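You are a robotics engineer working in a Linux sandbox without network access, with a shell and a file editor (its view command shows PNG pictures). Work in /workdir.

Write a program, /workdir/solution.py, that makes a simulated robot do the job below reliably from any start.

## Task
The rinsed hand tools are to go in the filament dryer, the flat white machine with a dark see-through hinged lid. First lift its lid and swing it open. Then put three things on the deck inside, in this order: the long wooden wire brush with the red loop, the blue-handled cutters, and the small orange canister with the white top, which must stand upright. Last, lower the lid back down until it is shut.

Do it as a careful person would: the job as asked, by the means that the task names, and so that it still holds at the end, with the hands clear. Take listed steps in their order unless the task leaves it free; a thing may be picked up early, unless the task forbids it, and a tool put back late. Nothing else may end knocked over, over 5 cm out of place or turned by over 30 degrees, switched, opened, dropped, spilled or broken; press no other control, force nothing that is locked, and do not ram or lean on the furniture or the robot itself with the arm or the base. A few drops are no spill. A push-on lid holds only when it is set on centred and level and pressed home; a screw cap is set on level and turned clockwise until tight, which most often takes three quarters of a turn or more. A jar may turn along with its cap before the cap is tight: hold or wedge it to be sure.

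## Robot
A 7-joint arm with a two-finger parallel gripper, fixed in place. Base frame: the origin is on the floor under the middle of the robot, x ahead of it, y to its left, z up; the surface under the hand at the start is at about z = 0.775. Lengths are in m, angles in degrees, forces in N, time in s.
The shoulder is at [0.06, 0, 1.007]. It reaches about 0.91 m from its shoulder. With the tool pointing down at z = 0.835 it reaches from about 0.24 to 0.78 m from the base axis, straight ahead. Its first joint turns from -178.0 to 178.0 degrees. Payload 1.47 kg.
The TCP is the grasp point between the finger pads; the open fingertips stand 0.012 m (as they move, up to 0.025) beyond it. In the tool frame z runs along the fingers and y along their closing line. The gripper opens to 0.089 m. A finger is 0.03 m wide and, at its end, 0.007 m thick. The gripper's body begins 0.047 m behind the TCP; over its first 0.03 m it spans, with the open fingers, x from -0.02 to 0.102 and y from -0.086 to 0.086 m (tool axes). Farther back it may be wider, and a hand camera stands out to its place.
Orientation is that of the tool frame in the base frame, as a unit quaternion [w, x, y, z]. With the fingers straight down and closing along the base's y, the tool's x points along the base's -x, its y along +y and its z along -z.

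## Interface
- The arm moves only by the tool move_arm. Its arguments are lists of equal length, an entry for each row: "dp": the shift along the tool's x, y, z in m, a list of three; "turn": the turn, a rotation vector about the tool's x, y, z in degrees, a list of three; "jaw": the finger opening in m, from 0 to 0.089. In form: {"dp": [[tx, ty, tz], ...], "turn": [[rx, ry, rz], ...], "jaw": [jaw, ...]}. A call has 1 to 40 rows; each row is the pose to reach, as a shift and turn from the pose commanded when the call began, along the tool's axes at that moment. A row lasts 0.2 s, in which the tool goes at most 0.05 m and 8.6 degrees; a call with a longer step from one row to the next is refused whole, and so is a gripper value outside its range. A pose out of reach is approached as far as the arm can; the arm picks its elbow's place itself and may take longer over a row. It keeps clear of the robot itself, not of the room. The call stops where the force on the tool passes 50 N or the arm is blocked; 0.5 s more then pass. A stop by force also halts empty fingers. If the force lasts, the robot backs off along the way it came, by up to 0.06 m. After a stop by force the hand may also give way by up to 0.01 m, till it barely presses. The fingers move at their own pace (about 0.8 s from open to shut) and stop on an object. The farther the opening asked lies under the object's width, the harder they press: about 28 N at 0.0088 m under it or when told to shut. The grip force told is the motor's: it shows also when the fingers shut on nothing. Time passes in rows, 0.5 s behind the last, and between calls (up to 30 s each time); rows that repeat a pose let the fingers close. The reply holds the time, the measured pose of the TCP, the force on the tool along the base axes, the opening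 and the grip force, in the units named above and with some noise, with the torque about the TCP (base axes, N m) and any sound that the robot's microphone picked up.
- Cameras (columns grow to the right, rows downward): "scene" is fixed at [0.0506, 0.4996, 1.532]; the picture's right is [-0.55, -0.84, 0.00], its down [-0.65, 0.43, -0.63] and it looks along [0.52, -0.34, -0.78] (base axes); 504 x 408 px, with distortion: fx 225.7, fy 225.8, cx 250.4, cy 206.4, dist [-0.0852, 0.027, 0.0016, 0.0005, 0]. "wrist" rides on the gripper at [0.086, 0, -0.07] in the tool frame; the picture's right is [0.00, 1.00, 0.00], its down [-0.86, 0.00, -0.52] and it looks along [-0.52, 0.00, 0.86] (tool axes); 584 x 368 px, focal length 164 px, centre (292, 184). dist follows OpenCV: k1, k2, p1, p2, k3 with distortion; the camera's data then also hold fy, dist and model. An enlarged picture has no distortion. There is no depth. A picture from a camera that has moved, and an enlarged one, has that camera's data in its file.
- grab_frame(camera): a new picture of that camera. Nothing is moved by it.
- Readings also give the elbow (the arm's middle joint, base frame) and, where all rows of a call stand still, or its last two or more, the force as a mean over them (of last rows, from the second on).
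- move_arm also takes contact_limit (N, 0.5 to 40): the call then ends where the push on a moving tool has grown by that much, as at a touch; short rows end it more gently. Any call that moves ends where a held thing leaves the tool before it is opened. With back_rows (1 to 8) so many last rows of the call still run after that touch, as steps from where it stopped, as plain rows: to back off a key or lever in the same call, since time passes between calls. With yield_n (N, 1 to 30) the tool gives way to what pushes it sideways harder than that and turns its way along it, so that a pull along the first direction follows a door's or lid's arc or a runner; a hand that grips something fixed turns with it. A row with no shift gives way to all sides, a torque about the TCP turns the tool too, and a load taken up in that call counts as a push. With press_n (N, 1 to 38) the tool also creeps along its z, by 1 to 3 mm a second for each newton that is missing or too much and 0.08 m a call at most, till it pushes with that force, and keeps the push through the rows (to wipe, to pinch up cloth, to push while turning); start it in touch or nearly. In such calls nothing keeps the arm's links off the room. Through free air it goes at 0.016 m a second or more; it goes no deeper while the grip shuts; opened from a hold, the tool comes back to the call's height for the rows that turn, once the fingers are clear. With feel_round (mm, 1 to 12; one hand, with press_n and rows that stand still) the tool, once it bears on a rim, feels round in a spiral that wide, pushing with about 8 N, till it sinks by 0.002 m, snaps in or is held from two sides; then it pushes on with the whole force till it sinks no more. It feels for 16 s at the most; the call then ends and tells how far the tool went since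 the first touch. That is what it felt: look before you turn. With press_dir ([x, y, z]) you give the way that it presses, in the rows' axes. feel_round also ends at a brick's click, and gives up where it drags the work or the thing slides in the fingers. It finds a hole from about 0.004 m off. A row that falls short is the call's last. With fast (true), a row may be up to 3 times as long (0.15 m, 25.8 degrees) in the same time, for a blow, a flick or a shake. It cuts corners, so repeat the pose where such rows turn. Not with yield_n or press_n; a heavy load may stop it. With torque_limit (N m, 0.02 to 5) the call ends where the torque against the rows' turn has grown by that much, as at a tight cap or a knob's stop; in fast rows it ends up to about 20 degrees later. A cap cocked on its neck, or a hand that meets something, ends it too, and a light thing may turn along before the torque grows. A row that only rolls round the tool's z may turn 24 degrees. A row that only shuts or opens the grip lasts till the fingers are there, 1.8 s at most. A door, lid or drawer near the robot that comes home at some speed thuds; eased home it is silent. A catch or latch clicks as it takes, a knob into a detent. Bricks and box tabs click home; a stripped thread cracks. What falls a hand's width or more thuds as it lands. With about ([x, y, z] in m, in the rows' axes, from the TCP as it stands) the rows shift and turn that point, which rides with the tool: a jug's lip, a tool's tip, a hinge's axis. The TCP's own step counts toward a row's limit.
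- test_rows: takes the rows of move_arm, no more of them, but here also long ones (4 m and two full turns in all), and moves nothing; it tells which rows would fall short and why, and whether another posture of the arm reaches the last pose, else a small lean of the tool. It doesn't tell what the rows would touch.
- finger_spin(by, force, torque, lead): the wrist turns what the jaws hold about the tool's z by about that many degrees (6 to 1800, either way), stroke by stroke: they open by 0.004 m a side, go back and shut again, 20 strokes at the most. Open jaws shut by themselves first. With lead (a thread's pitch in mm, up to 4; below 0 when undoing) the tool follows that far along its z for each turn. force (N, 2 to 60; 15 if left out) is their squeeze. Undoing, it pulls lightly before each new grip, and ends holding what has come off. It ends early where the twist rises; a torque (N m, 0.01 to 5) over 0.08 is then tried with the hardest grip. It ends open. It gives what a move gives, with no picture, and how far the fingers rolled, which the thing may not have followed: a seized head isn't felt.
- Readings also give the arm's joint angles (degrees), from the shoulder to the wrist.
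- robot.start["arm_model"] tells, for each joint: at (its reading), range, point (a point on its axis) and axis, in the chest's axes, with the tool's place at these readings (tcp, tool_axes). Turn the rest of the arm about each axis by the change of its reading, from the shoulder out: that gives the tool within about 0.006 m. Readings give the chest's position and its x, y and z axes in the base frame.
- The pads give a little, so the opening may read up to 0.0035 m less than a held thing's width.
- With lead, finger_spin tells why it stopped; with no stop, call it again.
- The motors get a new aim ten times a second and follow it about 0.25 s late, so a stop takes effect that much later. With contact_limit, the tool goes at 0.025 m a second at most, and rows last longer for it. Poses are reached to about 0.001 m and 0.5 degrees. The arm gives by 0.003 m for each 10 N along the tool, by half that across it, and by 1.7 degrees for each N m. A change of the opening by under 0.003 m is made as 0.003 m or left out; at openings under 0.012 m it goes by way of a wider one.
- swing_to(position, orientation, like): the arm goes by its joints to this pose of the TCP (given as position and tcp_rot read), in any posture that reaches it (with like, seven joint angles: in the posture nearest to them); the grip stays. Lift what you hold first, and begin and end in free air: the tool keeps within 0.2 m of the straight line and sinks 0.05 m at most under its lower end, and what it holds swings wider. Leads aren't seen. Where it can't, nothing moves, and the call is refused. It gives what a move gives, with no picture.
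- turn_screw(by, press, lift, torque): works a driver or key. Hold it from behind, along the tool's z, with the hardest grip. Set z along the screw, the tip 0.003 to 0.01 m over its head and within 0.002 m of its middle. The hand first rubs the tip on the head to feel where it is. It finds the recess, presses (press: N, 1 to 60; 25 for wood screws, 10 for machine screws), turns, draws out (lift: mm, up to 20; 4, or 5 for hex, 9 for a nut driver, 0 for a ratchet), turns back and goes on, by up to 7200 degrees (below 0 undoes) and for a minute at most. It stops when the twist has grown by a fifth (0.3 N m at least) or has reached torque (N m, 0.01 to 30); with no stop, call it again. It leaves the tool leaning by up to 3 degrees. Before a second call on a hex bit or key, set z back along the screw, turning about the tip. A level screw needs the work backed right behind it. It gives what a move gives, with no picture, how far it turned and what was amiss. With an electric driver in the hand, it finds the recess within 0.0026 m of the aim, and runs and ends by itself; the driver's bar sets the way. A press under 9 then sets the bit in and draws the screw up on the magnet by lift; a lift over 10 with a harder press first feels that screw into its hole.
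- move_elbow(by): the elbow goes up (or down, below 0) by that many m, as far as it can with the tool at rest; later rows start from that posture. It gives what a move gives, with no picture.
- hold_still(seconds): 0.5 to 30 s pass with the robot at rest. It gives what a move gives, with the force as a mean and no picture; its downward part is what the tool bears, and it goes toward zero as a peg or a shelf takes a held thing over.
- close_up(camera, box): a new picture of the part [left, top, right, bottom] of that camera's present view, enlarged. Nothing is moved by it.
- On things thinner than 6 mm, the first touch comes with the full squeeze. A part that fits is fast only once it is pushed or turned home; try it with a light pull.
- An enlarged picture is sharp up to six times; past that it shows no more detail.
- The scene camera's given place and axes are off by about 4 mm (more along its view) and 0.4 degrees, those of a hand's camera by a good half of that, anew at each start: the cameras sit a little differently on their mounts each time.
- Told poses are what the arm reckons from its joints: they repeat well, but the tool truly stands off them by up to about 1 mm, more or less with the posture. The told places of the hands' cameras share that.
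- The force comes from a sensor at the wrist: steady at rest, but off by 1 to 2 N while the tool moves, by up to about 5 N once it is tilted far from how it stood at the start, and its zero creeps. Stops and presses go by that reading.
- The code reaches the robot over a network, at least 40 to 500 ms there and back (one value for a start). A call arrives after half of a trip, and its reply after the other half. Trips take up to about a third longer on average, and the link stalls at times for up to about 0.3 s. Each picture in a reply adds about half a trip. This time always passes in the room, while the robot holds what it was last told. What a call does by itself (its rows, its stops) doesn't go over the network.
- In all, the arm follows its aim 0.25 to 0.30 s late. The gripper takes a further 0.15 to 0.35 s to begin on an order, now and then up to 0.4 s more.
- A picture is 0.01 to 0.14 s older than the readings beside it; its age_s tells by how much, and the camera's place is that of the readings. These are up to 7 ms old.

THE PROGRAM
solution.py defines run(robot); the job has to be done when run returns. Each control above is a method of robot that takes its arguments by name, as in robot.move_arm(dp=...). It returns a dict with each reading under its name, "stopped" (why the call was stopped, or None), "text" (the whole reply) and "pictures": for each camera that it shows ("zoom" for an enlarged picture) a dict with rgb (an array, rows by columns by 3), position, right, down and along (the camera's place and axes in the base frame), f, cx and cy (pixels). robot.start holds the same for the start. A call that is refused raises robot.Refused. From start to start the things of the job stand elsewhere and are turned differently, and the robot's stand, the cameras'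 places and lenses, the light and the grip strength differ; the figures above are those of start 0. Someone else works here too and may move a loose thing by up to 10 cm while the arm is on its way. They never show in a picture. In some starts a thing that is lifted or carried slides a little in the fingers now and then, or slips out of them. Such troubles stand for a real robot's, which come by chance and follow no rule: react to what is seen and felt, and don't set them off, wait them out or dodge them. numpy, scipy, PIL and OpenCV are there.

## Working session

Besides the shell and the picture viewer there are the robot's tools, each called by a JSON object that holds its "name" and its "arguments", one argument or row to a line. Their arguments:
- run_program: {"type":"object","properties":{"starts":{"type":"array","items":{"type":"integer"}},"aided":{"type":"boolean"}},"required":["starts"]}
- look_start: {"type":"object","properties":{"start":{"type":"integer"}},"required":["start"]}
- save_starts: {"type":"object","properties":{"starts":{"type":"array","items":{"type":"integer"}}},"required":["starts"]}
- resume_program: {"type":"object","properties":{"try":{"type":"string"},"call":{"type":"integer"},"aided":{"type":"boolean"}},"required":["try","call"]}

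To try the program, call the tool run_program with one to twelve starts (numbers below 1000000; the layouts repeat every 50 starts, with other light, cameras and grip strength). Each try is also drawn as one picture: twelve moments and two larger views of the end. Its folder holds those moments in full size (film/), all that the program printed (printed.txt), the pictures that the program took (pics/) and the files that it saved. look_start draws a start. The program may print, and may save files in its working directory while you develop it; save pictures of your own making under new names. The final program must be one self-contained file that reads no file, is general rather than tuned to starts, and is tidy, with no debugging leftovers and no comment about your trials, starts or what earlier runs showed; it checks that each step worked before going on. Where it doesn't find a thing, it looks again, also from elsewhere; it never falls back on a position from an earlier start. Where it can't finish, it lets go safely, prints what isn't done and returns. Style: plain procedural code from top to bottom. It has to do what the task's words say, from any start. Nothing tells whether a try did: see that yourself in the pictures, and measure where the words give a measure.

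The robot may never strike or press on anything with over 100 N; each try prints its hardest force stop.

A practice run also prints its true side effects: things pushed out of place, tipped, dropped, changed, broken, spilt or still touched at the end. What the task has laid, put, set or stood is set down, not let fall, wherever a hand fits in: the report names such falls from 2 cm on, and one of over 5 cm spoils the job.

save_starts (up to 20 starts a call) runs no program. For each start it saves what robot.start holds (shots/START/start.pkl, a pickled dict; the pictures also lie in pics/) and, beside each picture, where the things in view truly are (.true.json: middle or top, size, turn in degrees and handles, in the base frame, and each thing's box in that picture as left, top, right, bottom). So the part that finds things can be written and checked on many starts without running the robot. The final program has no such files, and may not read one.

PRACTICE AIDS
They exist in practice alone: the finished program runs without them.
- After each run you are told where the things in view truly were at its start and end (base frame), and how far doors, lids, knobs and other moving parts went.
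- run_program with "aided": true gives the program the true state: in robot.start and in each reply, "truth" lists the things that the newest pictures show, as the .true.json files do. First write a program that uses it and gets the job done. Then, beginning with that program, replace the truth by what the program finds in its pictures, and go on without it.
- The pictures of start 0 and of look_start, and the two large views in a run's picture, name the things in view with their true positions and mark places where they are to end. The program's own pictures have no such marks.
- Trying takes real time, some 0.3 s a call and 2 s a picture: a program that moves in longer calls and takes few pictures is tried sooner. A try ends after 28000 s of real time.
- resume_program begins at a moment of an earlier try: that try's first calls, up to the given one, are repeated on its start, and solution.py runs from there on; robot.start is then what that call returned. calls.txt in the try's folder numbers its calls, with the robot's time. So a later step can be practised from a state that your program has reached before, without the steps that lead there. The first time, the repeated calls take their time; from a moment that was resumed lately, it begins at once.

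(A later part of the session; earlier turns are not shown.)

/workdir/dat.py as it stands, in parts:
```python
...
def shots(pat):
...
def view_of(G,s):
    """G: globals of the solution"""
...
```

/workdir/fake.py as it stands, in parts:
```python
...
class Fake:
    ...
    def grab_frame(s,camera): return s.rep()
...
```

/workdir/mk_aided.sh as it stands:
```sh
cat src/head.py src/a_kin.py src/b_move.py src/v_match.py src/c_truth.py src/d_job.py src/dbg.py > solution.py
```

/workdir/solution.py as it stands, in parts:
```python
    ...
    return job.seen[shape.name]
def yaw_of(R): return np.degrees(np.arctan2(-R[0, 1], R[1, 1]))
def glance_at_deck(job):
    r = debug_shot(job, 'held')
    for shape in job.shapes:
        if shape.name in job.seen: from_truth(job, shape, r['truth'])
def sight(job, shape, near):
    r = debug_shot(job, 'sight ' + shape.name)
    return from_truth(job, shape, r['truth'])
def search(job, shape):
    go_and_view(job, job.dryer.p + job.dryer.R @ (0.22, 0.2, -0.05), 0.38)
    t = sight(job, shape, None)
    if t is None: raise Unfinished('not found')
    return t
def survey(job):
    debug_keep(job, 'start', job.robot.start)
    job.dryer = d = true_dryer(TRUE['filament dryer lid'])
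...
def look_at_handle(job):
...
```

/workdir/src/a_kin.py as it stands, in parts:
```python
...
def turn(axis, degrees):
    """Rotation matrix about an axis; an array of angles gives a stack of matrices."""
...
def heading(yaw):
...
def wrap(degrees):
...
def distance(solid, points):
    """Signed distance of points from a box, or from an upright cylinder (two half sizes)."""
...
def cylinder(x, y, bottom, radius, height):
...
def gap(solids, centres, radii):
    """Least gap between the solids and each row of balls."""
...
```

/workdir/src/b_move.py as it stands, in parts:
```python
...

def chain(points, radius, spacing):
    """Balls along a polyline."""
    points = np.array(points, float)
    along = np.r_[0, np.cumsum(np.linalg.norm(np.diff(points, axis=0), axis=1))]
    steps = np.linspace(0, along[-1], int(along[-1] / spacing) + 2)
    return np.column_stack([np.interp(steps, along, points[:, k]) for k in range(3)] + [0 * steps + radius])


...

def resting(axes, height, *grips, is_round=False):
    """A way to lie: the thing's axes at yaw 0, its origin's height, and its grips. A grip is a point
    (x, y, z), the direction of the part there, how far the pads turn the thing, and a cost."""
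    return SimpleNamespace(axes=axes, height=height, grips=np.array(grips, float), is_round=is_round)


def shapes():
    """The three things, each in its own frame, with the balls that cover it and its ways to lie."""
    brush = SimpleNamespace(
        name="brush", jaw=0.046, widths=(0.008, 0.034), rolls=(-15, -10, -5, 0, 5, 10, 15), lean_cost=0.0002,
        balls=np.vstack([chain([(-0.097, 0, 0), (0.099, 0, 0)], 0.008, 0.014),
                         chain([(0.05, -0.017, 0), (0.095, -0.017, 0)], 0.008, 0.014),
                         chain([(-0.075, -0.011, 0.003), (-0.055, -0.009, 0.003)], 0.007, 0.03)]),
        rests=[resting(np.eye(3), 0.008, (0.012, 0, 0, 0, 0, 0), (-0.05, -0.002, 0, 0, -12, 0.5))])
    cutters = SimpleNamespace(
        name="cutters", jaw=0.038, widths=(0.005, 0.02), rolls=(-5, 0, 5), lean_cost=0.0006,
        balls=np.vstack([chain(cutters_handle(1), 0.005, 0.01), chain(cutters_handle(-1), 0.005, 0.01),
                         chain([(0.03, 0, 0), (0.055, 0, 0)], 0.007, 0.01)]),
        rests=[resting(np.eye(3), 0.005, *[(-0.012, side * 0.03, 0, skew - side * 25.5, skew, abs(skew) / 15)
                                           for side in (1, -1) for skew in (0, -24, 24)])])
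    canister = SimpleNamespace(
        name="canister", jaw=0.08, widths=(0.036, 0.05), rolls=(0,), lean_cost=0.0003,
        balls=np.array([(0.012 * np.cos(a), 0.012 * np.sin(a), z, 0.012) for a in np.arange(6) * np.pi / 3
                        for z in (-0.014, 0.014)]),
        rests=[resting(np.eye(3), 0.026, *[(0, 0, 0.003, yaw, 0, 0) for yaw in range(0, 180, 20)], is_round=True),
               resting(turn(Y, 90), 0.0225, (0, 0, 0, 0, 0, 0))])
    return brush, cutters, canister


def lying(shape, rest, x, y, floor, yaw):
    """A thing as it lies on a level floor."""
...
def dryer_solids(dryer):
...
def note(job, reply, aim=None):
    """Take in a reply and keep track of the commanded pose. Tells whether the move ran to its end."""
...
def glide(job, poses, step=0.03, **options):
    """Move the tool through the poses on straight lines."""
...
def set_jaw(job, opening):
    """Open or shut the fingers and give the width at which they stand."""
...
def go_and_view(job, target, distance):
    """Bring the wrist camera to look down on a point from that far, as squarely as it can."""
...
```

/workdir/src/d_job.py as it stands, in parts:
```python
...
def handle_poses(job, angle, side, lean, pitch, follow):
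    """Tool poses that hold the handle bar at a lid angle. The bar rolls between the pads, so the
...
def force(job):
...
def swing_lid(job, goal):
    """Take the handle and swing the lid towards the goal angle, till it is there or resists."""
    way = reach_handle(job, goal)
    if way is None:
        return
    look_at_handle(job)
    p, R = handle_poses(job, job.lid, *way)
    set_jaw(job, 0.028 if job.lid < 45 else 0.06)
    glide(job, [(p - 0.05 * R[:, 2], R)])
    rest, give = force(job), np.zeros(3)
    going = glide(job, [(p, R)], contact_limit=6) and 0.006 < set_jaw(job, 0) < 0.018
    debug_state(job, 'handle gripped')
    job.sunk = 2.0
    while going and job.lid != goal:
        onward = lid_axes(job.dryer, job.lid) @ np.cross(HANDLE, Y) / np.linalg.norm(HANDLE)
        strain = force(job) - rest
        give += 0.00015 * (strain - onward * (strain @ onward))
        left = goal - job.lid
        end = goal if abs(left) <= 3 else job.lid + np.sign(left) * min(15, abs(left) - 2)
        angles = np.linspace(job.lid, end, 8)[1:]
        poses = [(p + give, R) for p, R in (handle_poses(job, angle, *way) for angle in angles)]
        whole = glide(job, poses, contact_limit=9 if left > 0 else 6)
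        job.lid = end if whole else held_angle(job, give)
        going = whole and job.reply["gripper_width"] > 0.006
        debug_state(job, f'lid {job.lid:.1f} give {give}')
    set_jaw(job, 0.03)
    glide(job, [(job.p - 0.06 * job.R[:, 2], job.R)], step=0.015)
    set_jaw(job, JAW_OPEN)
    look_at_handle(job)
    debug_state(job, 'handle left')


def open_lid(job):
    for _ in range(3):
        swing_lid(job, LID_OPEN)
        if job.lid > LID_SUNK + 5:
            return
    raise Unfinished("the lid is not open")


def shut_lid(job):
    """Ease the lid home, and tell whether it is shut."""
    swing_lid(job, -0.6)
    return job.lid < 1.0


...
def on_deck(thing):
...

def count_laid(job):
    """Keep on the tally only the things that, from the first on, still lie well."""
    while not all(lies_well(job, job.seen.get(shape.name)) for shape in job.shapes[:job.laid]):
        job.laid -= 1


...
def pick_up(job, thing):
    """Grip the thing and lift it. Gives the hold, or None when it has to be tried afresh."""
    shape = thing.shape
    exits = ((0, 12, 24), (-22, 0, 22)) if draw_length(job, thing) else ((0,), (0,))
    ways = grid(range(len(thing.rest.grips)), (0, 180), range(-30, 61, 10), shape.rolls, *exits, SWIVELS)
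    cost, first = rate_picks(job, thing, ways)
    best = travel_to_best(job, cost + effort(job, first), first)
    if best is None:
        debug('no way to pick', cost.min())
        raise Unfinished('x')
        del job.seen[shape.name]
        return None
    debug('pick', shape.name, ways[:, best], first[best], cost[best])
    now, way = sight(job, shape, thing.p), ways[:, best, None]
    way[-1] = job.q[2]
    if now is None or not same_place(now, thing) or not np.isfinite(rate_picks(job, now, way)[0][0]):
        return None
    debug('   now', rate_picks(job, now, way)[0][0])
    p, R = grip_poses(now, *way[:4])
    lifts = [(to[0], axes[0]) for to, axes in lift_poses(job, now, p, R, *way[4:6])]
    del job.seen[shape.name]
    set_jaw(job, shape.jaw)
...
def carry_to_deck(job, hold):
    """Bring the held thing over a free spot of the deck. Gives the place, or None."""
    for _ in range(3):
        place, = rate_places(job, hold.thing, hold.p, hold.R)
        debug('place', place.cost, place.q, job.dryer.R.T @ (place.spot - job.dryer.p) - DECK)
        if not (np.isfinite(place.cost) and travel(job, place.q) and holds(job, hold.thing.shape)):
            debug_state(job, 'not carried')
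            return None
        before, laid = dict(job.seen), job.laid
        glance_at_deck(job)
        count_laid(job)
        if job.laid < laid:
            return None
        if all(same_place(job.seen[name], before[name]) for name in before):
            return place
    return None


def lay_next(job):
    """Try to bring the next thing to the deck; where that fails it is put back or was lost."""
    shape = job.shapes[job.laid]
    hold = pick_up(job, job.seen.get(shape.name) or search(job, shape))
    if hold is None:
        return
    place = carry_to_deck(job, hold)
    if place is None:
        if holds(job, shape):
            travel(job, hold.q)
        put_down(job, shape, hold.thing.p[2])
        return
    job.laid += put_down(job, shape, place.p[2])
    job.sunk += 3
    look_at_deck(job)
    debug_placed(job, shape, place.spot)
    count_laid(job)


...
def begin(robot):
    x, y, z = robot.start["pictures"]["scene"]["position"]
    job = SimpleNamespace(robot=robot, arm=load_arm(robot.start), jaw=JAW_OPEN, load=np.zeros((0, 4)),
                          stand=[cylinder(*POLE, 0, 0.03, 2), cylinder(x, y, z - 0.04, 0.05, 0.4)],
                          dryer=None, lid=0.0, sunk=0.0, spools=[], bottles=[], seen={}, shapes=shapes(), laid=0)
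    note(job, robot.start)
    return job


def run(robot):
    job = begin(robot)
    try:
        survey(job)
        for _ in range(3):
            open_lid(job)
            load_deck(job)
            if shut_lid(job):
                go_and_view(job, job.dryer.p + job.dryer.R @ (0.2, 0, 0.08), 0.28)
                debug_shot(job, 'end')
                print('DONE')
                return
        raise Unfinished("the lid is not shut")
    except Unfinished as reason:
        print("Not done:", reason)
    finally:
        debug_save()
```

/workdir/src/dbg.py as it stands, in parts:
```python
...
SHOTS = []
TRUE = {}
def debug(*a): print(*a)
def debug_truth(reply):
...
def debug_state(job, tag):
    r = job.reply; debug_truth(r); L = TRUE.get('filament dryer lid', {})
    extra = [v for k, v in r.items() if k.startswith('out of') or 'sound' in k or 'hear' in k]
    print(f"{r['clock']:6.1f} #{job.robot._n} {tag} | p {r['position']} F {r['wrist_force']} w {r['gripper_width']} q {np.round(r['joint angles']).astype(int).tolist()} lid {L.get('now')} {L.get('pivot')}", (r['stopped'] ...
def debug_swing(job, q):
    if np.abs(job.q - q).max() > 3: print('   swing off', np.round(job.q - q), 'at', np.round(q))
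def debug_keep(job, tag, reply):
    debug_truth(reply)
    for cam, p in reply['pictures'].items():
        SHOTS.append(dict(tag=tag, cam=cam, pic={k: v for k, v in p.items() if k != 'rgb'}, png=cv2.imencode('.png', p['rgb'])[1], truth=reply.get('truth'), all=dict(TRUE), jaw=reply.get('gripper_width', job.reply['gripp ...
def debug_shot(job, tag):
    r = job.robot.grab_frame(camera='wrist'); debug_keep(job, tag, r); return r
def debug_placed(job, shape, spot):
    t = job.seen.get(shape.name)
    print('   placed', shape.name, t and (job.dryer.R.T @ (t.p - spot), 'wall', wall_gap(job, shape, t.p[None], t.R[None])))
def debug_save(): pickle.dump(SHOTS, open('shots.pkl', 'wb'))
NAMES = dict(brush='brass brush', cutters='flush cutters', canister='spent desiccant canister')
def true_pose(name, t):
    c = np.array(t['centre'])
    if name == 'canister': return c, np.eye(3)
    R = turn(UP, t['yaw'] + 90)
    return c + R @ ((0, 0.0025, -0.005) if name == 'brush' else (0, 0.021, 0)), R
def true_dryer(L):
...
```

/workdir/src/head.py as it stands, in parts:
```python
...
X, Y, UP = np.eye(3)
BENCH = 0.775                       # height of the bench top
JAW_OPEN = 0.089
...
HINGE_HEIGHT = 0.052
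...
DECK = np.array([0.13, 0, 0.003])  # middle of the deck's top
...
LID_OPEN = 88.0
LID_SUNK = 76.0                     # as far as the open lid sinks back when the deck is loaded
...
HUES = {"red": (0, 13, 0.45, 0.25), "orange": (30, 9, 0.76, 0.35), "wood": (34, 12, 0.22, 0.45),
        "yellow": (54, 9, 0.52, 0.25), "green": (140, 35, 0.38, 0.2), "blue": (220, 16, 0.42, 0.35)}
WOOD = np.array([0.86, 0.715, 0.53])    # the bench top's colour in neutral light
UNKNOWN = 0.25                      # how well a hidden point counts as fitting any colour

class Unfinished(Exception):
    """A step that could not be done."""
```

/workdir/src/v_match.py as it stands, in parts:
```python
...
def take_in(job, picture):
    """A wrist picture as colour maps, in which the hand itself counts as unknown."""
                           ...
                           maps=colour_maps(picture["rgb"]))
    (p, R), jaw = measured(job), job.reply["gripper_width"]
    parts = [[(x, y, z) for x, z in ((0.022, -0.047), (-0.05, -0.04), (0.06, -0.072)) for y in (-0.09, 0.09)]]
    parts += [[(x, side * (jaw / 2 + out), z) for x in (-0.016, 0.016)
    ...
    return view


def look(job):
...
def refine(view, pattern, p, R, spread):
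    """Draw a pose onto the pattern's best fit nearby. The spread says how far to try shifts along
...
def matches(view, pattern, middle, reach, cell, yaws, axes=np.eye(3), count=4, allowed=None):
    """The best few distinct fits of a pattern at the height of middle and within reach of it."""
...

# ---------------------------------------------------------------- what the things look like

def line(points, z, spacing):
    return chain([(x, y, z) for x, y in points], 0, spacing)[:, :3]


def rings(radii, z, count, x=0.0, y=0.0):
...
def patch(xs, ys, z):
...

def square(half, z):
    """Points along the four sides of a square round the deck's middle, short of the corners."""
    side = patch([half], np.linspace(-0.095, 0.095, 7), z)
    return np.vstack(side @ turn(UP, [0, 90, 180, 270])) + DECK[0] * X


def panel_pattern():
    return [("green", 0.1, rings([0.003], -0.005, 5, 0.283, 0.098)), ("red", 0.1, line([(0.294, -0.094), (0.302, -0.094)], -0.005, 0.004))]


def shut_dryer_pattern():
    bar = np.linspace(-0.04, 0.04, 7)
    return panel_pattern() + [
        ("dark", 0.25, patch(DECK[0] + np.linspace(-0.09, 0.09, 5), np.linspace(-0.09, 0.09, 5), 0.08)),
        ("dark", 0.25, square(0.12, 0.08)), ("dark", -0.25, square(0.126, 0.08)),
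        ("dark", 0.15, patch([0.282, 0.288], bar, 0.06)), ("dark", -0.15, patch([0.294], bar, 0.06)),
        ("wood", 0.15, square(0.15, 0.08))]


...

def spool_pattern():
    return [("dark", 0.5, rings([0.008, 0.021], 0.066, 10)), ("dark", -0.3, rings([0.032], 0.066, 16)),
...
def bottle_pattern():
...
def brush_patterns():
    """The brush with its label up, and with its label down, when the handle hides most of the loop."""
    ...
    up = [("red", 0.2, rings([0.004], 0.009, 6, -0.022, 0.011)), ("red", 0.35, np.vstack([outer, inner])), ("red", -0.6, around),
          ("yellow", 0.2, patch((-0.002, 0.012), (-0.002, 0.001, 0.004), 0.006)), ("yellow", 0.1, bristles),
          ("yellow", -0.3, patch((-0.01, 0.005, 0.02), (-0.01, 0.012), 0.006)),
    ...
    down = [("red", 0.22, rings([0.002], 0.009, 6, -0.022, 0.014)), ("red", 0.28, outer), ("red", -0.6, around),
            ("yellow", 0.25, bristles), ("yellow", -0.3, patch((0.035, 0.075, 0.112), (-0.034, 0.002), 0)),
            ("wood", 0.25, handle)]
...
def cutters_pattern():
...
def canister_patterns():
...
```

View /workdir/v/m1.png

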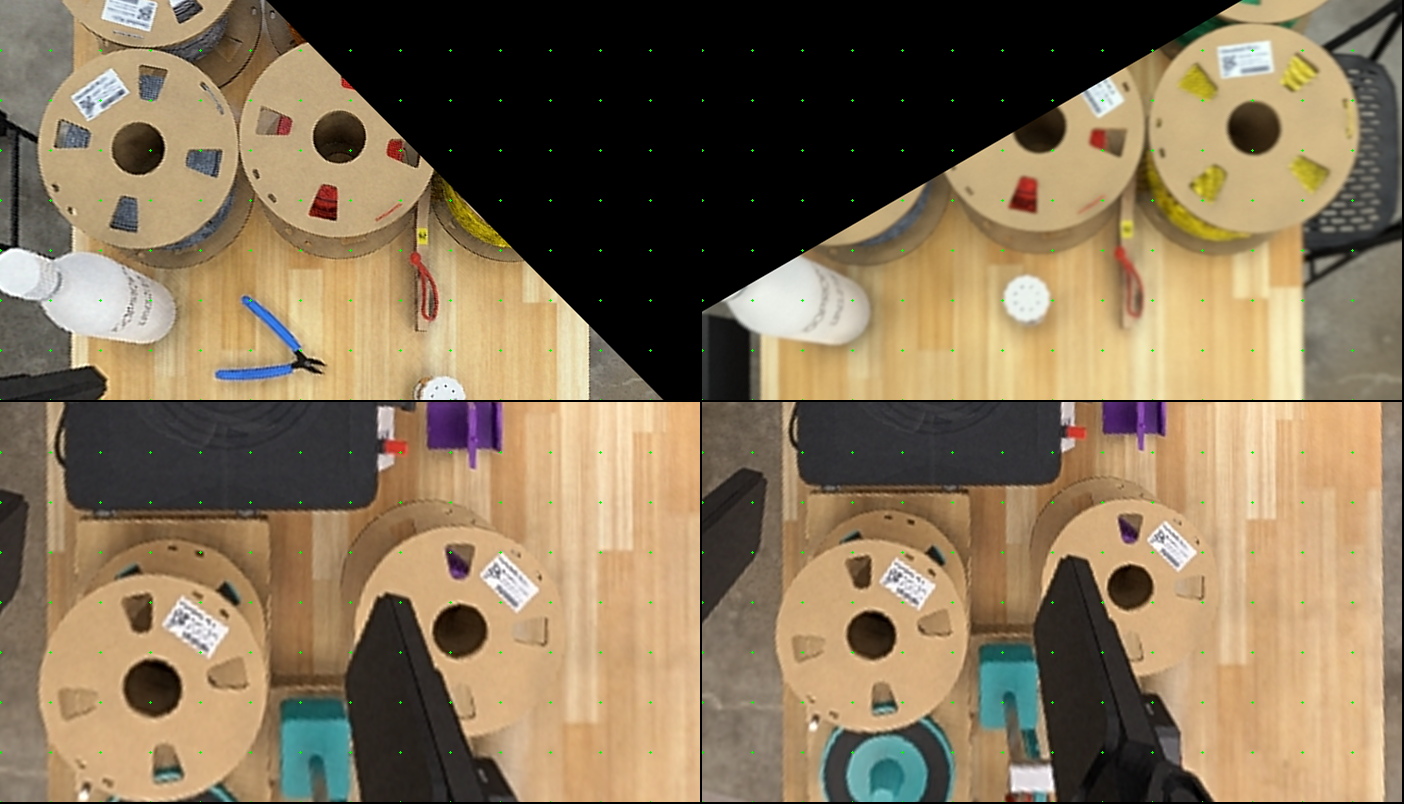

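```bash
cd /workdir && python3 - <<'E'
import re
s=open('src/v_match.py').read()
a=s.index('def square(half, z):');b=s.index('def spool_pattern')
s=s[:a]+'''def square(half, z):
    """Points along the four sides of a square, short of its corners."""
    return np.vstack(patch([half], np.linspace(-0.095, 0.095, 7), z) @ turn(UP, [0, 90, 180, 270]))


def dryer_patterns():
    """The dryer with its lid shut and with its lid open, about the middle of the deck's top."""
    panel = [("green", 0.1, rings([0.003], -0.008, 5, 0.153, 0.098)), ("red", 0.1, patch((0.164, 0.168, 0.172), [-0.094], -0.008))]
    across, bar, grooves = np.linspace(-0.09, 0.09, 5), np.linspace(-0.04, 0.04, 7), np.linspace(0.059, 0.096, 4)
    shut = [("dark", 0.25, patch(across, across, 0.077)), ("dark", 0.25, square(0.12, 0.077)), ("dark", -0.25, square(0.126, 0.077)),
            ("dark", 0.15, patch((0.152, 0.158), bar, 0.057)), ("dark", -0.15, patch([0.164], bar, 0.057)),
            ("wood", 0.15, square(0.15, 0.077))]
    deck = [("pale", 0.3, square(0.119, 0)), ("pale", -0.2, square(0.127, 0)),
            ("dark", 0.3, rings(grooves, 0, 12)), ("pale", 0.2, rings(grooves + 0.006, 0, 12))]
    return panel + shut, panel + deck


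'''+s[b:]
s=s.replace('("yellow", 0.1, bristles)','("brass", 0.1, bristles)').replace('("yellow", 0.25, bristles), ("yellow", -0.3, patch((0.035','("brass", 0.25, bristles), ("brass", -0.3, patch((0.035')
s=s.replace("((0.022, -0.047), (-0.05, -0.04), (0.06, -0.072))","((0.026, -0.047), (-0.05, -0.04), (0.06, -0.072))")
# patterns go before the shapes
a=s.index('\n\n# ---------------------------------------------------------------- what the things look like')
open('src/v_match.py','w').write(s[:a])
looks=s[a:]
b=open('src/b_move.py').read()
i=b.index('def chain(');j=b.index('def resting(')
helpers=b[i:j]
looks=looks.replace('def line(',helpers+'def line(')
open('src/a2_looks.py','w').write(looks)
b=b[:i]+b[j:]
b=b.replace('''def resting(axes, height, *grips, is_round=False):
    """A way to lie: the thing's axes at yaw 0, its origin's height, and its grips. A grip is a point
    (x, y, z), the direction of the part there, how far the pads turn the thing, and a cost."""
    return SimpleNamespace(axes=axes, height=height, grips=np.array(grips, float), is_round=is_round)''','''def resting(pattern, axes, height, *grips, is_round=False):
    """A way to lie: how it looks, the thing's axes at yaw 0, its origin's height, and its grips. A grip
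    is a point (x, y, z), the direction of the part there, how far the pads turn the thing, and a cost."""
    return SimpleNamespace(pattern=pattern, axes=axes, height=height, grips=np.array(grips, float), is_round=is_round)''')
b=b.replace('''    brush = SimpleNamespace(''','''    (label_up, label_down), (standing, toppled) = brush_patterns(), canister_patterns()
    brush = SimpleNamespace(''')
b=b.replace("rests=[resting(np.eye(3), 0.008, (0.012, 0, 0, 0, 0, 0), (-0.05, -0.002, 0, 0, -12, 0.5))])","rests=[resting(label_up, np.eye(3), 0.008, (0.012, 0, 0, 0, 0, 0), (-0.05, -0.002, 0, 0, -12, 0.5)),\n               resting(label_down, turn(X, 168), 0.013, (0.012, 0, 0, 0, 0, 0))])")
b=b.replace("rests=[resting(np.eye(3), 0.005,","rests=[resting(cutters_pattern(), np.eye(3), 0.005,")
b=b.replace("rests=[resting(np.eye(3), 0.026,","rests=[resting(standing, np.eye(3), 0.026,").replace(",\n               resting(turn(Y, 90), 0.0225, (0, 0, 0, 0, 0, 0))])","])")
open('src/b_move.py','w').write(b)
h=open('src/head.py').read()
h=h.replace('''"yellow": (54, 9, 0.52, 0.25), ''','''"brass": (43, 7, 0.6, 0.2), "yellow": (54, 9, 0.52, 0.25),
        ''')
open('src/head.py','w').write(h)

d=open('src/d_job.py').read()
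old=d[d.index("    look_at_handle(job)\n    p, R = handle_poses(job, job.lid, *way)"):d.index("    debug_state(job, 'handle gripped')")]
new='''    p, R = handle_poses(job, job.lid, *way)
    set_jaw(job, 0.028 if job.lid < 45 else JAW_OPEN)
    glide(job, [(p - 0.05 * R[:, 2], R)])
    rest, give = force(job), np.zeros(3)
    going = glide(job, [(p, R)], contact_limit=6)
    if going and job.lid > LID_SUNK:
        job.lid = LID_SUNK
        going = glide(job, [handle_poses(job, job.lid, *way)], contact_limit=12)
    going = going and 0.006 < set_jaw(job, 0) < 0.018
'''
d=d.replace(old,new)
d=d.replace("""    set_jaw(job, JAW_OPEN)
    look_at_handle(job)
""","""    set_jaw(job, JAW_OPEN)
""")
d=d.replace('''    """Ease the lid home, and tell whether it is shut."""
    swing_lid(job, -0.6)
    return job.lid < 1.0''','''    """Ease the lid home, and tell whether it is shut. The open jaws start midway over the range to
    which it may have sunk."""
    job.lid = (LID_OPEN + LID_SUNK) / 2 + 1
    for _ in range(3):
        swing_lid(job, -1.2)
        if job.lid < 45:
            break
    return job.lid < 0.8''')
d=d.replace('''        if job.lid > LID_SUNK + 5:
            return''','''        if job.lid > LID_SUNK + 5 and look_at_deck(job):
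            return''')
d=d.replace('''    look_at_deck(job)
    count_laid(job)
    for _ in range(16):''','''    count_laid(job)
    for _ in range(16):''')
d=d.replace("""        raise Unfinished('x')
""","")
d=d.replace("now, way = sight(job, shape, thing.p), ways[:, best, None]","now, way = sight(job, look(job), thing), ways[:, best, None]")
d=d.replace('''            if shut_lid(job):
                go_and_view(job, job.dryer.p + job.dryer.R @ (0.2, 0, 0.08), 0.28)
                debug_shot(job, 'end')
                print('DONE')
                return''','''            if shut_lid(job) and all_inside(job):
                print("Done: the three things are in the dryer and its lid is shut.")
                return''')
d=d.replace("spools=[], bottles=[], seen={},","spools=[], bottles=[], seen={}, last_seen={},")
d=d.replace("    note(job, robot.start)\n","    note(job, robot.start)\n    debug_keep(job, 'start', robot.start)\n")
open('src/d_job.py','w').write(d)
E
cat > src/c_find.py <<'E'


# ---------------------------------------------------------------- looking for the dryer and the things

def deck_middle(job):
    return job.dryer.p + job.dryer.R @ DECK


def set_dryer(job, match):
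    job.dryer = SimpleNamespace(p=match.p - match.R @ DECK, R=match.R)
    debug_dryer(job, match)


def view_shut_dryer(job, middle):
    """Look straight down on the lid and measure the dryer. Gives the view, if it shows it shut."""
    if not go_and_view(job, middle + 0.08 * UP, 0.3):
        return None
    view = look(job)
    found = matches(view, dryer_patterns()[0], middle, 0.07, 0.004, range(0, 360, 4), count=2)
    debug('shut dryer', [match.score for match in found])
    if not found or found[0].score < 0.66:
        return None
    set_dryer(job, found[0])
    return view


def find_dryer(job, view):
    """Make out the dryer from afar, looking round if need be, and then measure it from above."""
    level = (BENCH + HINGE_HEIGHT + DECK[2]) * UP
    for bearing in (0, 50, -50, 100, -100, None):
        guesses = matches(view, dryer_patterns()[0], 0.3 * X + level, 0.7, 0.01, range(0, 360, 10), count=3,
                          allowed=lambda places: np.abs(np.hypot(places[..., 0], places[..., 1]) - 0.6) < 0.3)
        debug('guesses', [(match.p, match.score) for match in guesses])
        if any(guess.score > 0.33 and view_shut_dryer(job, guess.p) for guess in guesses):
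            return
        if bearing is not None and go_and_view(job, 0.5 * heading(bearing) + level, 0.45):
            view = look(job)
    raise Unfinished("the dryer was not found, so nothing was moved")


def find_obstacles(job, view, middle):
    """Add the spools and bottles that stand round a point to those that are known."""
    for known, pattern, least, radius, height in ((job.spools, spool_pattern(), 0.75, 0.1, 0.068),
                                                  (job.bottles, bottle_pattern(), 0.55, 0.04, 0.162)):
        found = matches(view, pattern, np.r_[middle[:2], BENCH], 0.36, 0.006, [0], count=8,
                        allowed=lambda places: ~over_dryer(job, places, 0.03))
        for match in found:
            if match.score > least and gap(known, (match.p + 0.03 * UP)[None, None], 0.8 * radius)[0] > 0:
                known.append(cylinder(*match.p, radius, height))
                debug('obstacle', radius, job.dryer.R.T @ (match.p - job.dryer.p), match.score)


def over_dryer(job, places, margin=0.0):
    return distance(dryer_solids(job.dryer)[0], places * (1, 1, 0) + (BENCH + 0.025) * UP) < margin


def find(job, view, shape, middle, reach):
    """The thing as it lies on the bench or on the deck within reach of a point, or None."""
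    def free(places):
        blocked = gap(job.spools + job.bottles, places.reshape(-1, 1, 3), 0).reshape(places.shape[:2]) < 0
        return over_dryer(job, places) if floor > BENCH else ~over_dryer(job, places) & ~blocked

    best, best_score = None, FOUND
    for rest, floor in product(shape.rests, (BENCH, deck_middle(job)[2])):
        yaws = [0] if rest.is_round else range(0, 360, 6)
        for match in matches(view, rest.pattern, np.r_[middle[:2], floor + rest.height], reach, 0.003, yaws, rest.axes, allowed=free):
            if match.score > best_score:
                x, y, _ = match.R @ rest.axes.T @ X
                best, best_score = lying(shape, rest, *match.p[:2], floor, np.degrees(np.arctan2(y, x))), match.score
    debug_found(job, shape, best, best_score)
    return best


def remember(job, thing):
    job.seen[thing.shape.name] = thing
    job.last_seen[thing.shape.name] = thing.p


def sight(job, view, thing):
    """Find a thing again near where it lay, or else forget where it lay."""
    now = find(job, view, thing.shape, thing.p, 0.13)
    if now is None:
        del job.seen[thing.shape.name]
    else:
        remember(job, now)
    return now


def take_stock(job, view, middle, reach):
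    """Note the things that show round a point."""
    for shape in job.shapes:
        thing = find(job, view, shape, middle, reach)
        if thing is not None:
            remember(job, thing)


def search(job, shape):
    """Look for a thing from above: first where it was last, then all round the dryer."""
    places = [deck_middle(job) + job.dryer.R @ (u, v, 0) for u, v in
              ((0.1, 0.32), (0.1, -0.32), (0.3, 0.1), (-0.05, 0.2), (0.25, 0.45), (0.05, 0), (0.1, 0.6))]
    if shape.name in job.last_seen:
        last = job.last_seen[shape.name]
        places = [last] + sorted(places, key=lambda place: np.linalg.norm(place - last))
    for place in places:
        if go_and_view(job, np.r_[place[:2], BENCH], 0.38):
            view = look(job)
            find_obstacles(job, view, place)
            take_stock(job, view, place, 0.32)
            if shape.name in job.seen:
                return job.seen[shape.name]
    raise Unfinished(f"the {shape.name} could not be found")


def survey(job):
    find_dryer(job, take_in(job, job.robot.start["pictures"]["wrist"]))
    for shape in job.shapes:
        if shape.name not in job.seen:
            search(job, shape)


def look_at_deck(job):
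    """Look into the dryer and note what lies there. Tells whether the deck shows."""
    if not go_and_view(job, deck_middle(job) + job.dryer.R @ (0.02, 0, 0), 0.27):
        return False
    view = look(job)
    deck = refine(view, dryer_patterns()[1], deck_middle(job), job.dryer.R, (0.003, 0.003, 0, 0, 0, 1))
    debug('deck', deck.score)
    if deck.score < 0.5:
        return False
    set_dryer(job, deck)
    job.seen = {name: thing for name, thing in job.seen.items() if not on_deck(thing)}
    take_stock(job, view, deck.p, 0.24)
    return True


def glance_at_deck(job):
    """See, past the held thing, whether what lies on the deck has been moved."""
    view = look(job)
    for thing in list(job.seen.values()):
        now = find(job, view, thing.shape, thing.p, 0.13) if on_deck(thing) else None
        if now is not None:
            remember(job, now)


def all_inside(job):
    """Whether the lid shows shut and none of the things lies outside."""
    view = view_shut_dryer(job, deck_middle(job))
    if view is None:
        return False
    job.seen = {}
    take_stock(job, view, deck_middle(job), 0.3)
    return all(on_deck(thing) for thing in job.seen.values())
E
python3 - <<'E'
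h=open('/workdir/src/head.py').read()
h=h.replace("UNKNOWN = 0.25 ","FOUND = 0.55                        # least likeness at which a thing counts as seen\nUNKNOWN = 0.25 ")
open('/workdir/src/head.py','w').write(h)
d=open('/workdir/src/dbg.py').read()
d=d.replace("def debug(*a): print(*a)","LOG = []\ndef debug(*a): LOG.append(' '.join(str(x) for x in a).replace('np.float64', '').replace('np.float32', '').replace('array', ''))")
d=d.replace("    print(f\"{r['clock']","    debug(f\"{r['clock']").replace("print('   swing off'","debug('   swing off'").replace("print('   placed'","debug('   placed'")
d=d.replace("def debug_save(): pickle.dump(SHOTS, open('shots.pkl', 'wb'))","def debug_save(): pickle.dump(SHOTS, open('shots.pkl', 'wb')); open('log.txt', 'w').write('\\n'.join(LOG) + '\\n')")
d=d.replace("r = job.robot.grab_frame(camera='wrist'); debug_keep(job, tag, r); return r","import sys; tag = sys._getframe(2).f_code.co_name; r = job.robot.grab_frame(camera='wrist'); debug_keep(job, tag, r); debug(f'shot {len(SHOTS) - 1} {tag} #{job.robot._n}'); return r")
d=d.replace("    for cam, p in reply['pictures'].items():\n","    for cam, p in reply['pictures'].items():\n        if cam == 'scene': continue\n")
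d=d.replace("q=job.q))","q=job.q, dryer=job.dryer and (job.dryer.p, job.dryer.R)))")
d=d.replace("c + R @ ((0, 0.0025, -0.005) if name == 'brush' else (0, 0.021, 0)), R","c + R @ ((0, 0.004, -0.005) if name == 'brush' else (0, 0.021, 0)), R")
d+='''def yaw_of(R): return np.degrees(np.arctan2(-R[0, 1], R[1, 1]))
def debug_dryer(job, match):
    L = TRUE.get('filament dryer lid')
    if L:
        t = true_dryer(L); debug(f'   dryer err {t.R.T @ (job.dryer.p - t.p)} yaw {yaw_of(job.dryer.R):.2f} score {match.score:.2f} lid {L["now"]}')
def debug_found(job, shape, thing, score):
    t = TRUE.get(NAMES[shape.name]); o = f'   {shape.name} '
    if thing: o += f'{score:.2f} rest {[r is thing.rest for r in shape.rests].index(True)} at {job.dryer.R.T @ (thing.p - job.dryer.p)} yaw {thing.yaw:.0f}'
    else: o += 'none'
    if t:
        p, R = true_pose(shape.name, t)
        o += f' | true {job.dryer.R.T @ (p - job.dryer.p)} tilt {t["tilt"]}'
        if thing: o += f' ERR {np.linalg.norm((thing.p - p)[:2]) * 1000:.0f}mm {0 if thing.rest.is_round else wrap(thing.yaw - yaw_of(R)):.0f}deg'
    debug(o)
'''
open('/workdir/src/dbg.py','w').write(d)
E
echo 'cat src/head.py src/a_kin.py src/a2_looks.py src/b_move.py src/v_match.py src/c_find.py src/d_job.py src/dbg.py > solution.py' > mk_aided.sh; sh mk_aided.sh
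cat > tv.py <<'E'
"""vision against the truth on saved shots: tv.py pattern [tags]"""
import sys,time
exec(open('solution.py').read());from dat import *
for s in shots(sys.argv[1]):
    if len(sys.argv)>2 and not any(s['tag'].startswith(t) for t in sys.argv[2].split(',')): continue
    if not s['all']: continue
    t0=time.time();LOG.clear();TRUE.clear();TRUE.update(s['all']);L=s['all']['filament dryer lid'];d=true_dryer(L)
    job=SimpleNamespace(dryer=d,spools=[],bottles=[],shapes=shapes(),seen={},last_seen={});v=view_of(globals(),s);tag=s['tag']
    if tag in('dryer','end','view_shut_dryer'):
        m=matches(v,dryer_patterns()[0],deck_middle(job)+(.02,.01,0),.07,.004,range(0,360,4),count=2);set_dryer(job,m[0])
    if tag in('deck','look_at_deck'):
        set_dryer(job,refine(v,dryer_patterns()[1],deck_middle(job)+(.002,-.002,0),d.R,(.003,.003,0,0,0,1)));take_stock(job,v,deck_middle(job),.24)
    if tag in('strip','search'):
        c=d.p+d.R@(.23,.32,0);find_obstacles(job,v,c);take_stock(job,v,c,.32)
    if tag.startswith('sight'):
        sh=[x for x in job.shapes if x.name==tag[6:]][0];find(job,v,sh,np.array(TRUE[NAMES[sh.name]]['centre']),.13)
    if tag in('held','glance_at_deck'):
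        for sh in job.shapes:
            t=TRUE[NAMES[sh.name]]
            if .82<t['centre'][2]<.87: find(job,v,sh,np.array(t['centre']),.13)
    import re
    print(s['id'][4:],tag,f'{time.time()-t0:.1f}s',' '.join(re.sub(r' at \[.*?\] yaw \S+| \| true.*?\]| tilt [0-9]\b','',l).strip() for l in LOG))
E
python3 tv.py '011*' dryer,strip,sight,held; python3 tv.py '011_start[014]*' deck
```

```text
start0:2 strip 0.9s obstacle 0.1 [ 0.0328  0.5533 -0.052 ] 0.8949264 obstacle 0.04 [ 0.0057  0.3996 -0.052 ] 0.82 obstacle 0.04 [ 0.6364  0.1885 -0.052 ] 0.554767 brush 0.83 rest 0 ERR 0mm -2deg cutters 0.99 rest 0 ERR 2mm 0deg canister 1.00 rest 0 ERR 1mm 0deg
start0:3 dryer 0.1s dryer err [-0.0015 -0.0018  0.    ] yaw 45.50 score 0.90 lid -0.0
start0:7 sight brush 0.2s brush 0.94 rest 0 ERR 4mm -0deg
start0:8 held 0.0s 
start0:10 sight cutters 0.1s cutters 1.00 rest 0 ERR 3mm 1deg
start0:11 held 0.2s brush none
start0:13 sight canister 0.0s canister 1.00 rest 0 ERR 4mm 0deg
start0:14 held 0.3s brush none cutters 0.75 rest 0 ERR 1mm -0deg
start14:2 strip 0.8s obstacle 0.1 [ 0.0407  0.5548 -0.052 ] 0.98270327 obstacle 0.1 [ 0.2372  0.5616 -0.052 ] 0.921875 obstacle 0.04 [ 0.0086  0.3988 -0.052 ] 0.82 brush 0.92 rest 0 ERR 3mm -2deg cutters 0.98 rest 0 ERR 1mm 0deg canister 1.00 rest 0 ERR 3mm 0deg
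start14:3 dryer 0.1s dryer err [-0.0025  0.0001  0.    ] yaw 44.56 score 0.91 lid -0.0
start14:7 sight brush 0.2s brush 0.98 rest 0 ERR 3mm -2deg
start14:8 held 0.0s 
start14:10 sight cutters 0.1s cutters 1.00 rest 0 ERR 1mm -0deg
start14:11 held 0.2s brush 0.98 rest 0 ERR 2mm -1deg
start14:13 sight canister 0.0s canister 1.00 rest 0 ERR 2mm 0deg
start14:14 held 0.3s brush none cutters none
start3:2 strip 0.8s obstacle 0.1 [ 0.0409  0.5485 -0.052 ] 0.9120527 obstacle 0.04 [ 0.0146  0.3962 -0.052 ] 0.82 obstacle 0.04 [-0.1934  0.2101 -0.052 ] 0.57325786 obstacle 0.04 [ 0.6312  0.189  -0.052 ] 0.5611671 brush 0.83 rest 0 ERR 2mm -2deg cutters 0.95 rest 0 ERR 3mm -0deg canister 1.00 rest 0 ERR 2mm 0deg
start3:3 dryer 0.1s dryer err [ 0.0025 -0.0034  0.    ] yaw 45.57 score 0.86 lid -0.0
start3:7 sight brush 0.2s brush 0.90 rest 0 ERR 4mm -3deg
start3:8 held 0.0s 
start3:10 sight cutters 0.1s cutters 0.98 rest 0 ERR 1mm 0deg
start3:11 held 0.2s brush 0.89 rest 0 ERR 6mm -1deg
start3:13 sight canister 0.0s canister 0.98 rest 0 ERR 4mm 0deg
start3:14 held 0.3s brush 0.86 rest 0 ERR 3mm -2deg cutters none
start36:2 strip 0.8s obstacle 0.1 [ 0.0353  0.556  -0.052 ] 0.98375016 obstacle 0.1 [ 0.2362  0.5649 -0.052 ] 0.921875 obstacle 0.04 [ 0.0054  0.3997 -0.052 ] 0.82007504 brush 0.82 rest 0 ERR 1mm -2deg cutters 0.97 rest 0 ERR 1mm 0deg canister 1.00 rest 0 ERR 3mm 0deg
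start36:3 dryer 0.1s dryer err [-0.0004  0.0009  0.    ] yaw 45.26 score 0.91 lid -0.0
start36:7 sight brush 0.2s brush 0.97 rest 0 ERR 2mm -2deg
start36:8 held 0.0s 
start36:10 sight cutters 0.1s cutters 1.00 rest 0 ERR 2mm -1deg
start36:11 held 0.3s brush none cutters 0.63 rest 0 ERR 23mm 1deg
start36:13 sight cutters 0.1s cutters 1.00 rest 0 ERR 2mm 0deg
start36:14 held 0.2s brush 0.98 rest 0 ERR 2mm -1deg
start36:16 sight canister 0.0s canister 0.90 rest 0 ERR 2mm 0deg
start36:17 held 0.3s brush 0.87 rest 0 ERR 3mm -1deg cutters none
start4:2 strip 0.9s obstacle 0.1 [ 0.4417  0.5643 -0.052 ] 0.9879558 obstacle 0.04 [ 0.0139  0.3936 -0.052 ] 0.6216717 obstacle 0.04 [-0.1091  0.0037 -0.052 ] 0.60088396 obstacle 0.04 [-0.115   0.2286 -0.052 ] 0.6 obstacle 0.04 [-0.0694  0.0774 -0.052 ] 0.5563007 obstacle 0.04 [-0.0528 -0.0543 -0.052 ] 0.55103827 brush 0.75 rest 0 ERR 3mm -3deg cutters 0.78 rest 0 ERR 3mm 0deg canister 1.00 rest 0 ERR 4mm 0deg
start4:3 dryer 0.1s dryer err [-0.0024 -0.004   0.    ] yaw 0.35 score 0.89 lid -0.0
start4:7 sight brush 0.2s brush 0.87 rest 0 ERR 3mm 0deg
start4:8 sight brush 0.2s brush 0.70 rest 1 tilt 168 ERR 6mm -179deg
start4:9 sight brush 0.2s brush 0.85 rest 1 tilt 168 ERR 8mm 180deg
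start4:10 sight brush 0.2s brush 0.69 rest 1 tilt 168 ERR 5mm -179deg
start4:11 sight brush 0.2s brush 0.84 rest 1 tilt 168 ERR 7mm 180deg
start4:12 held 0.0s 
start4:14 sight cutters 0.1s cutters 1.00 rest 0 ERR 3mm 1deg
start4:15 held 0.2s brush none tilt 167
start4:17 sight canister 0.0s canister 1.00 rest 0 ERR 3mm 0deg
start4:18 held 0.3s brush 0.56 rest 1 tilt 167 ERR 6mm 180deg cutters 0.84 rest 0 ERR 3mm 1deg
start5:2 strip 0.9s obstacle 0.1 [ 0.0424  0.5588 -0.052 ] 0.87535775 obstacle 0.04 [ 0.0145  0.4007 -0.052 ] 0.825842 obstacle 0.04 [-0.1836  0.2096 -0.052 ] 0.61588866 obstacle 0.04 [ 0.6267  0.2007 -0.052 ] 0.57087404 obstacle 0.04 [ 0.5406  0.3918 -0.052 ] 0.56193364 obstacle 0.04 [ 0.5443  0.2041 -0.052 ] 0.5577372 brush 0.77 rest 0 ERR 11mm -3deg cutters 0.95 rest 0 ERR 7mm 0deg canister 1.00 rest 0 ERR 6mm 0deg
start5:3 dryer 0.1s dryer err [0.0079 0.0013 0.    ] yaw 44.73 score 0.86 lid -0.0
start5:7 sight brush 0.2s brush 0.96 rest 0 ERR 3mm -1deg
start5:8 held 0.0s 
start5:10 sight cutters 0.1s cutters 1.00 rest 0 ERR 5mm 0deg
start5:11 held 0.2s brush 0.89 rest 0 ERR 6mm -2deg
start5:13 sight canister 0.0s canister 1.00 rest 0 ERR 5mm 0deg
start5:14 sight canister 0.0s canister 1.00 rest 0 ERR 3mm 0deg
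start5:15 held 0.3s brush none cutters 0.84 rest 0 ERR 4mm 2deg
start0:6 deck 0.5s dryer err [-0.0025 -0.0028  0.    ] yaw 45.63 score 0.93 lid 89.4 brush none cutters none canister 0.69 rest 0 ERR 644mm 0deg
start0:9 deck 0.5s dryer err [-0.0004 -0.0021  0.    ] yaw 45.53 score 0.85 lid 88.7 brush 0.99 rest 0 ERR 1mm 0deg cutters none canister 0.71 rest 0 ERR 403mm 0deg
start0:12 deck 0.5s dryer err [-0.0003 -0.0013  0.    ] yaw 45.60 score 0.83 lid 86.6 brush 0.98 rest 0 ERR 1mm 0deg cutters 0.98 rest 0 ERR 1mm 0deg canister 0.70 rest 0 ERR 495mm 0deg
start0:15 deck 0.5s dryer err [ 0.0002 -0.0011  0.    ] yaw 45.48 score 0.79 lid 86.3 brush 0.99 rest 0 ERR 1mm 0deg cutters 0.99 rest 0 ERR 2mm 1deg canister 0.89 rest 0 ERR 3mm 0deg
start0:20 deck 0.5s dryer err [-0.0012 -0.0016  0.    ] yaw 45.43 score 0.81 lid 89.3 brush 0.99 rest 0 ERR 1mm -1deg cutters 0.98 rest 0 ERR 1mm 1deg canister 0.91 rest 0 ERR 3mm 0deg
start0:25 deck 0.5s dryer err [-0.0014 -0.0003  0.    ] yaw 45.11 score 0.81 lid 89.4 brush 0.99 rest 0 ERR 1mm -0deg cutters 0.99 rest 0 ERR 1mm -0deg canister 0.93 rest 0 ERR 3mm 0deg
start14:6 deck 0.5s dryer err [ 0.001  -0.0011  0.    ] yaw 44.29 score 0.84 lid 89.5 brush none cutters none canister 0.74 rest 0 ERR 534mm 0deg
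start14:9 deck 0.5s dryer err [-0.0016  0.0043  0.    ] yaw 44.60 score 0.80 lid 89.4 brush 0.97 rest 0 ERR 2mm -0deg cutters none canister 0.70 rest 0 ERR 404mm 0deg
start14:12 deck 0.5s dryer err [-0.0004 -0.0015  0.    ] yaw 44.73 score 0.79 lid 89.4 brush 0.96 rest 0 ERR 2mm 0deg cutters 1.00 rest 0 ERR 2mm 0deg canister 0.73 rest 0 ERR 647mm 0deg
start14:15 deck 0.5s dryer err [-0.0004  0.0047  0.    ] yaw 44.20 score 0.77 lid 86.7 brush 0.97 rest 0 ERR 2mm 0deg cutters 1.00 rest 0 ERR 3mm -1deg canister 1.00 rest 0 ERR 3mm 0deg
start14:20 deck 0.5s dryer err [-0.004   0.0031  0.    ] yaw 43.90 score 0.77 lid 89.5 brush 0.94 rest 0 ERR 3mm -0deg cutters 1.00 rest 0 ERR 6mm -0deg canister 1.00 rest 0 ERR 2mm 0deg
start14:25 deck 0.5s dryer err [-0.0024  0.0027  0.    ] yaw 44.43 score 0.75 lid 89.5 brush 0.94 rest 0 ERR 3mm -0deg cutters 1.00 rest 0 ERR 6mm -0deg canister 1.00 rest 0 ERR 1mm 0deg
start4:6 deck 0.5s dryer err [-0.0035 -0.0024  0.    ] yaw -0.08 score 0.89 lid 89.2 brush none cutters none canister 0.70 rest 0 ERR 485mm 0deg
start4:13 deck 0.5s dryer err [0.0025 0.0017 0.    ] yaw -0.40 score 0.85 lid 88.5 brush 0.85 rest 1 tilt 167 ERR 6mm 179deg cutters none canister 0.75 rest 0 ERR 459mm 0deg
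start4:16 deck 0.5s dryer err [0.0026 0.0014 0.    ] yaw -0.09 score 0.81 lid 87.1 brush 0.84 rest 1 tilt 167 ERR 8mm 179deg cutters 0.90 rest 0 ERR 4mm 1deg canister 0.70 rest 0 ERR 466mm 0deg
start4:19 deck 0.5s dryer err [0.0035 0.0011 0.    ] yaw -0.11 score 0.79 lid 86.9 brush 0.83 rest 1 tilt 167 ERR 7mm 179deg cutters 0.90 rest 0 ERR 4mm 1deg canister 1.00 rest 0 ERR 5mm 0deg
start4:24 deck 0.5s dryer err [0.0021 0.0018 0.    ] yaw 0.28 score 0.80 lid 89.5 brush 0.86 rest 1 tilt 167 ERR 7mm 179deg cutters 0.90 rest 0 ERR 3mm 1deg canister 1.00 rest 0 ERR 5mm 0deg
start4:29 deck 0.5s dryer err [0.0019 0.0016 0.    ] yaw 0.41 score 0.80 lid 89.5 brush 0.85 rest 1 tilt 167 ERR 6mm 179deg cutters 0.91 rest 0 ERR 4mm 1deg canister 1.00 rest 0 ERR 5mm 0deg
```

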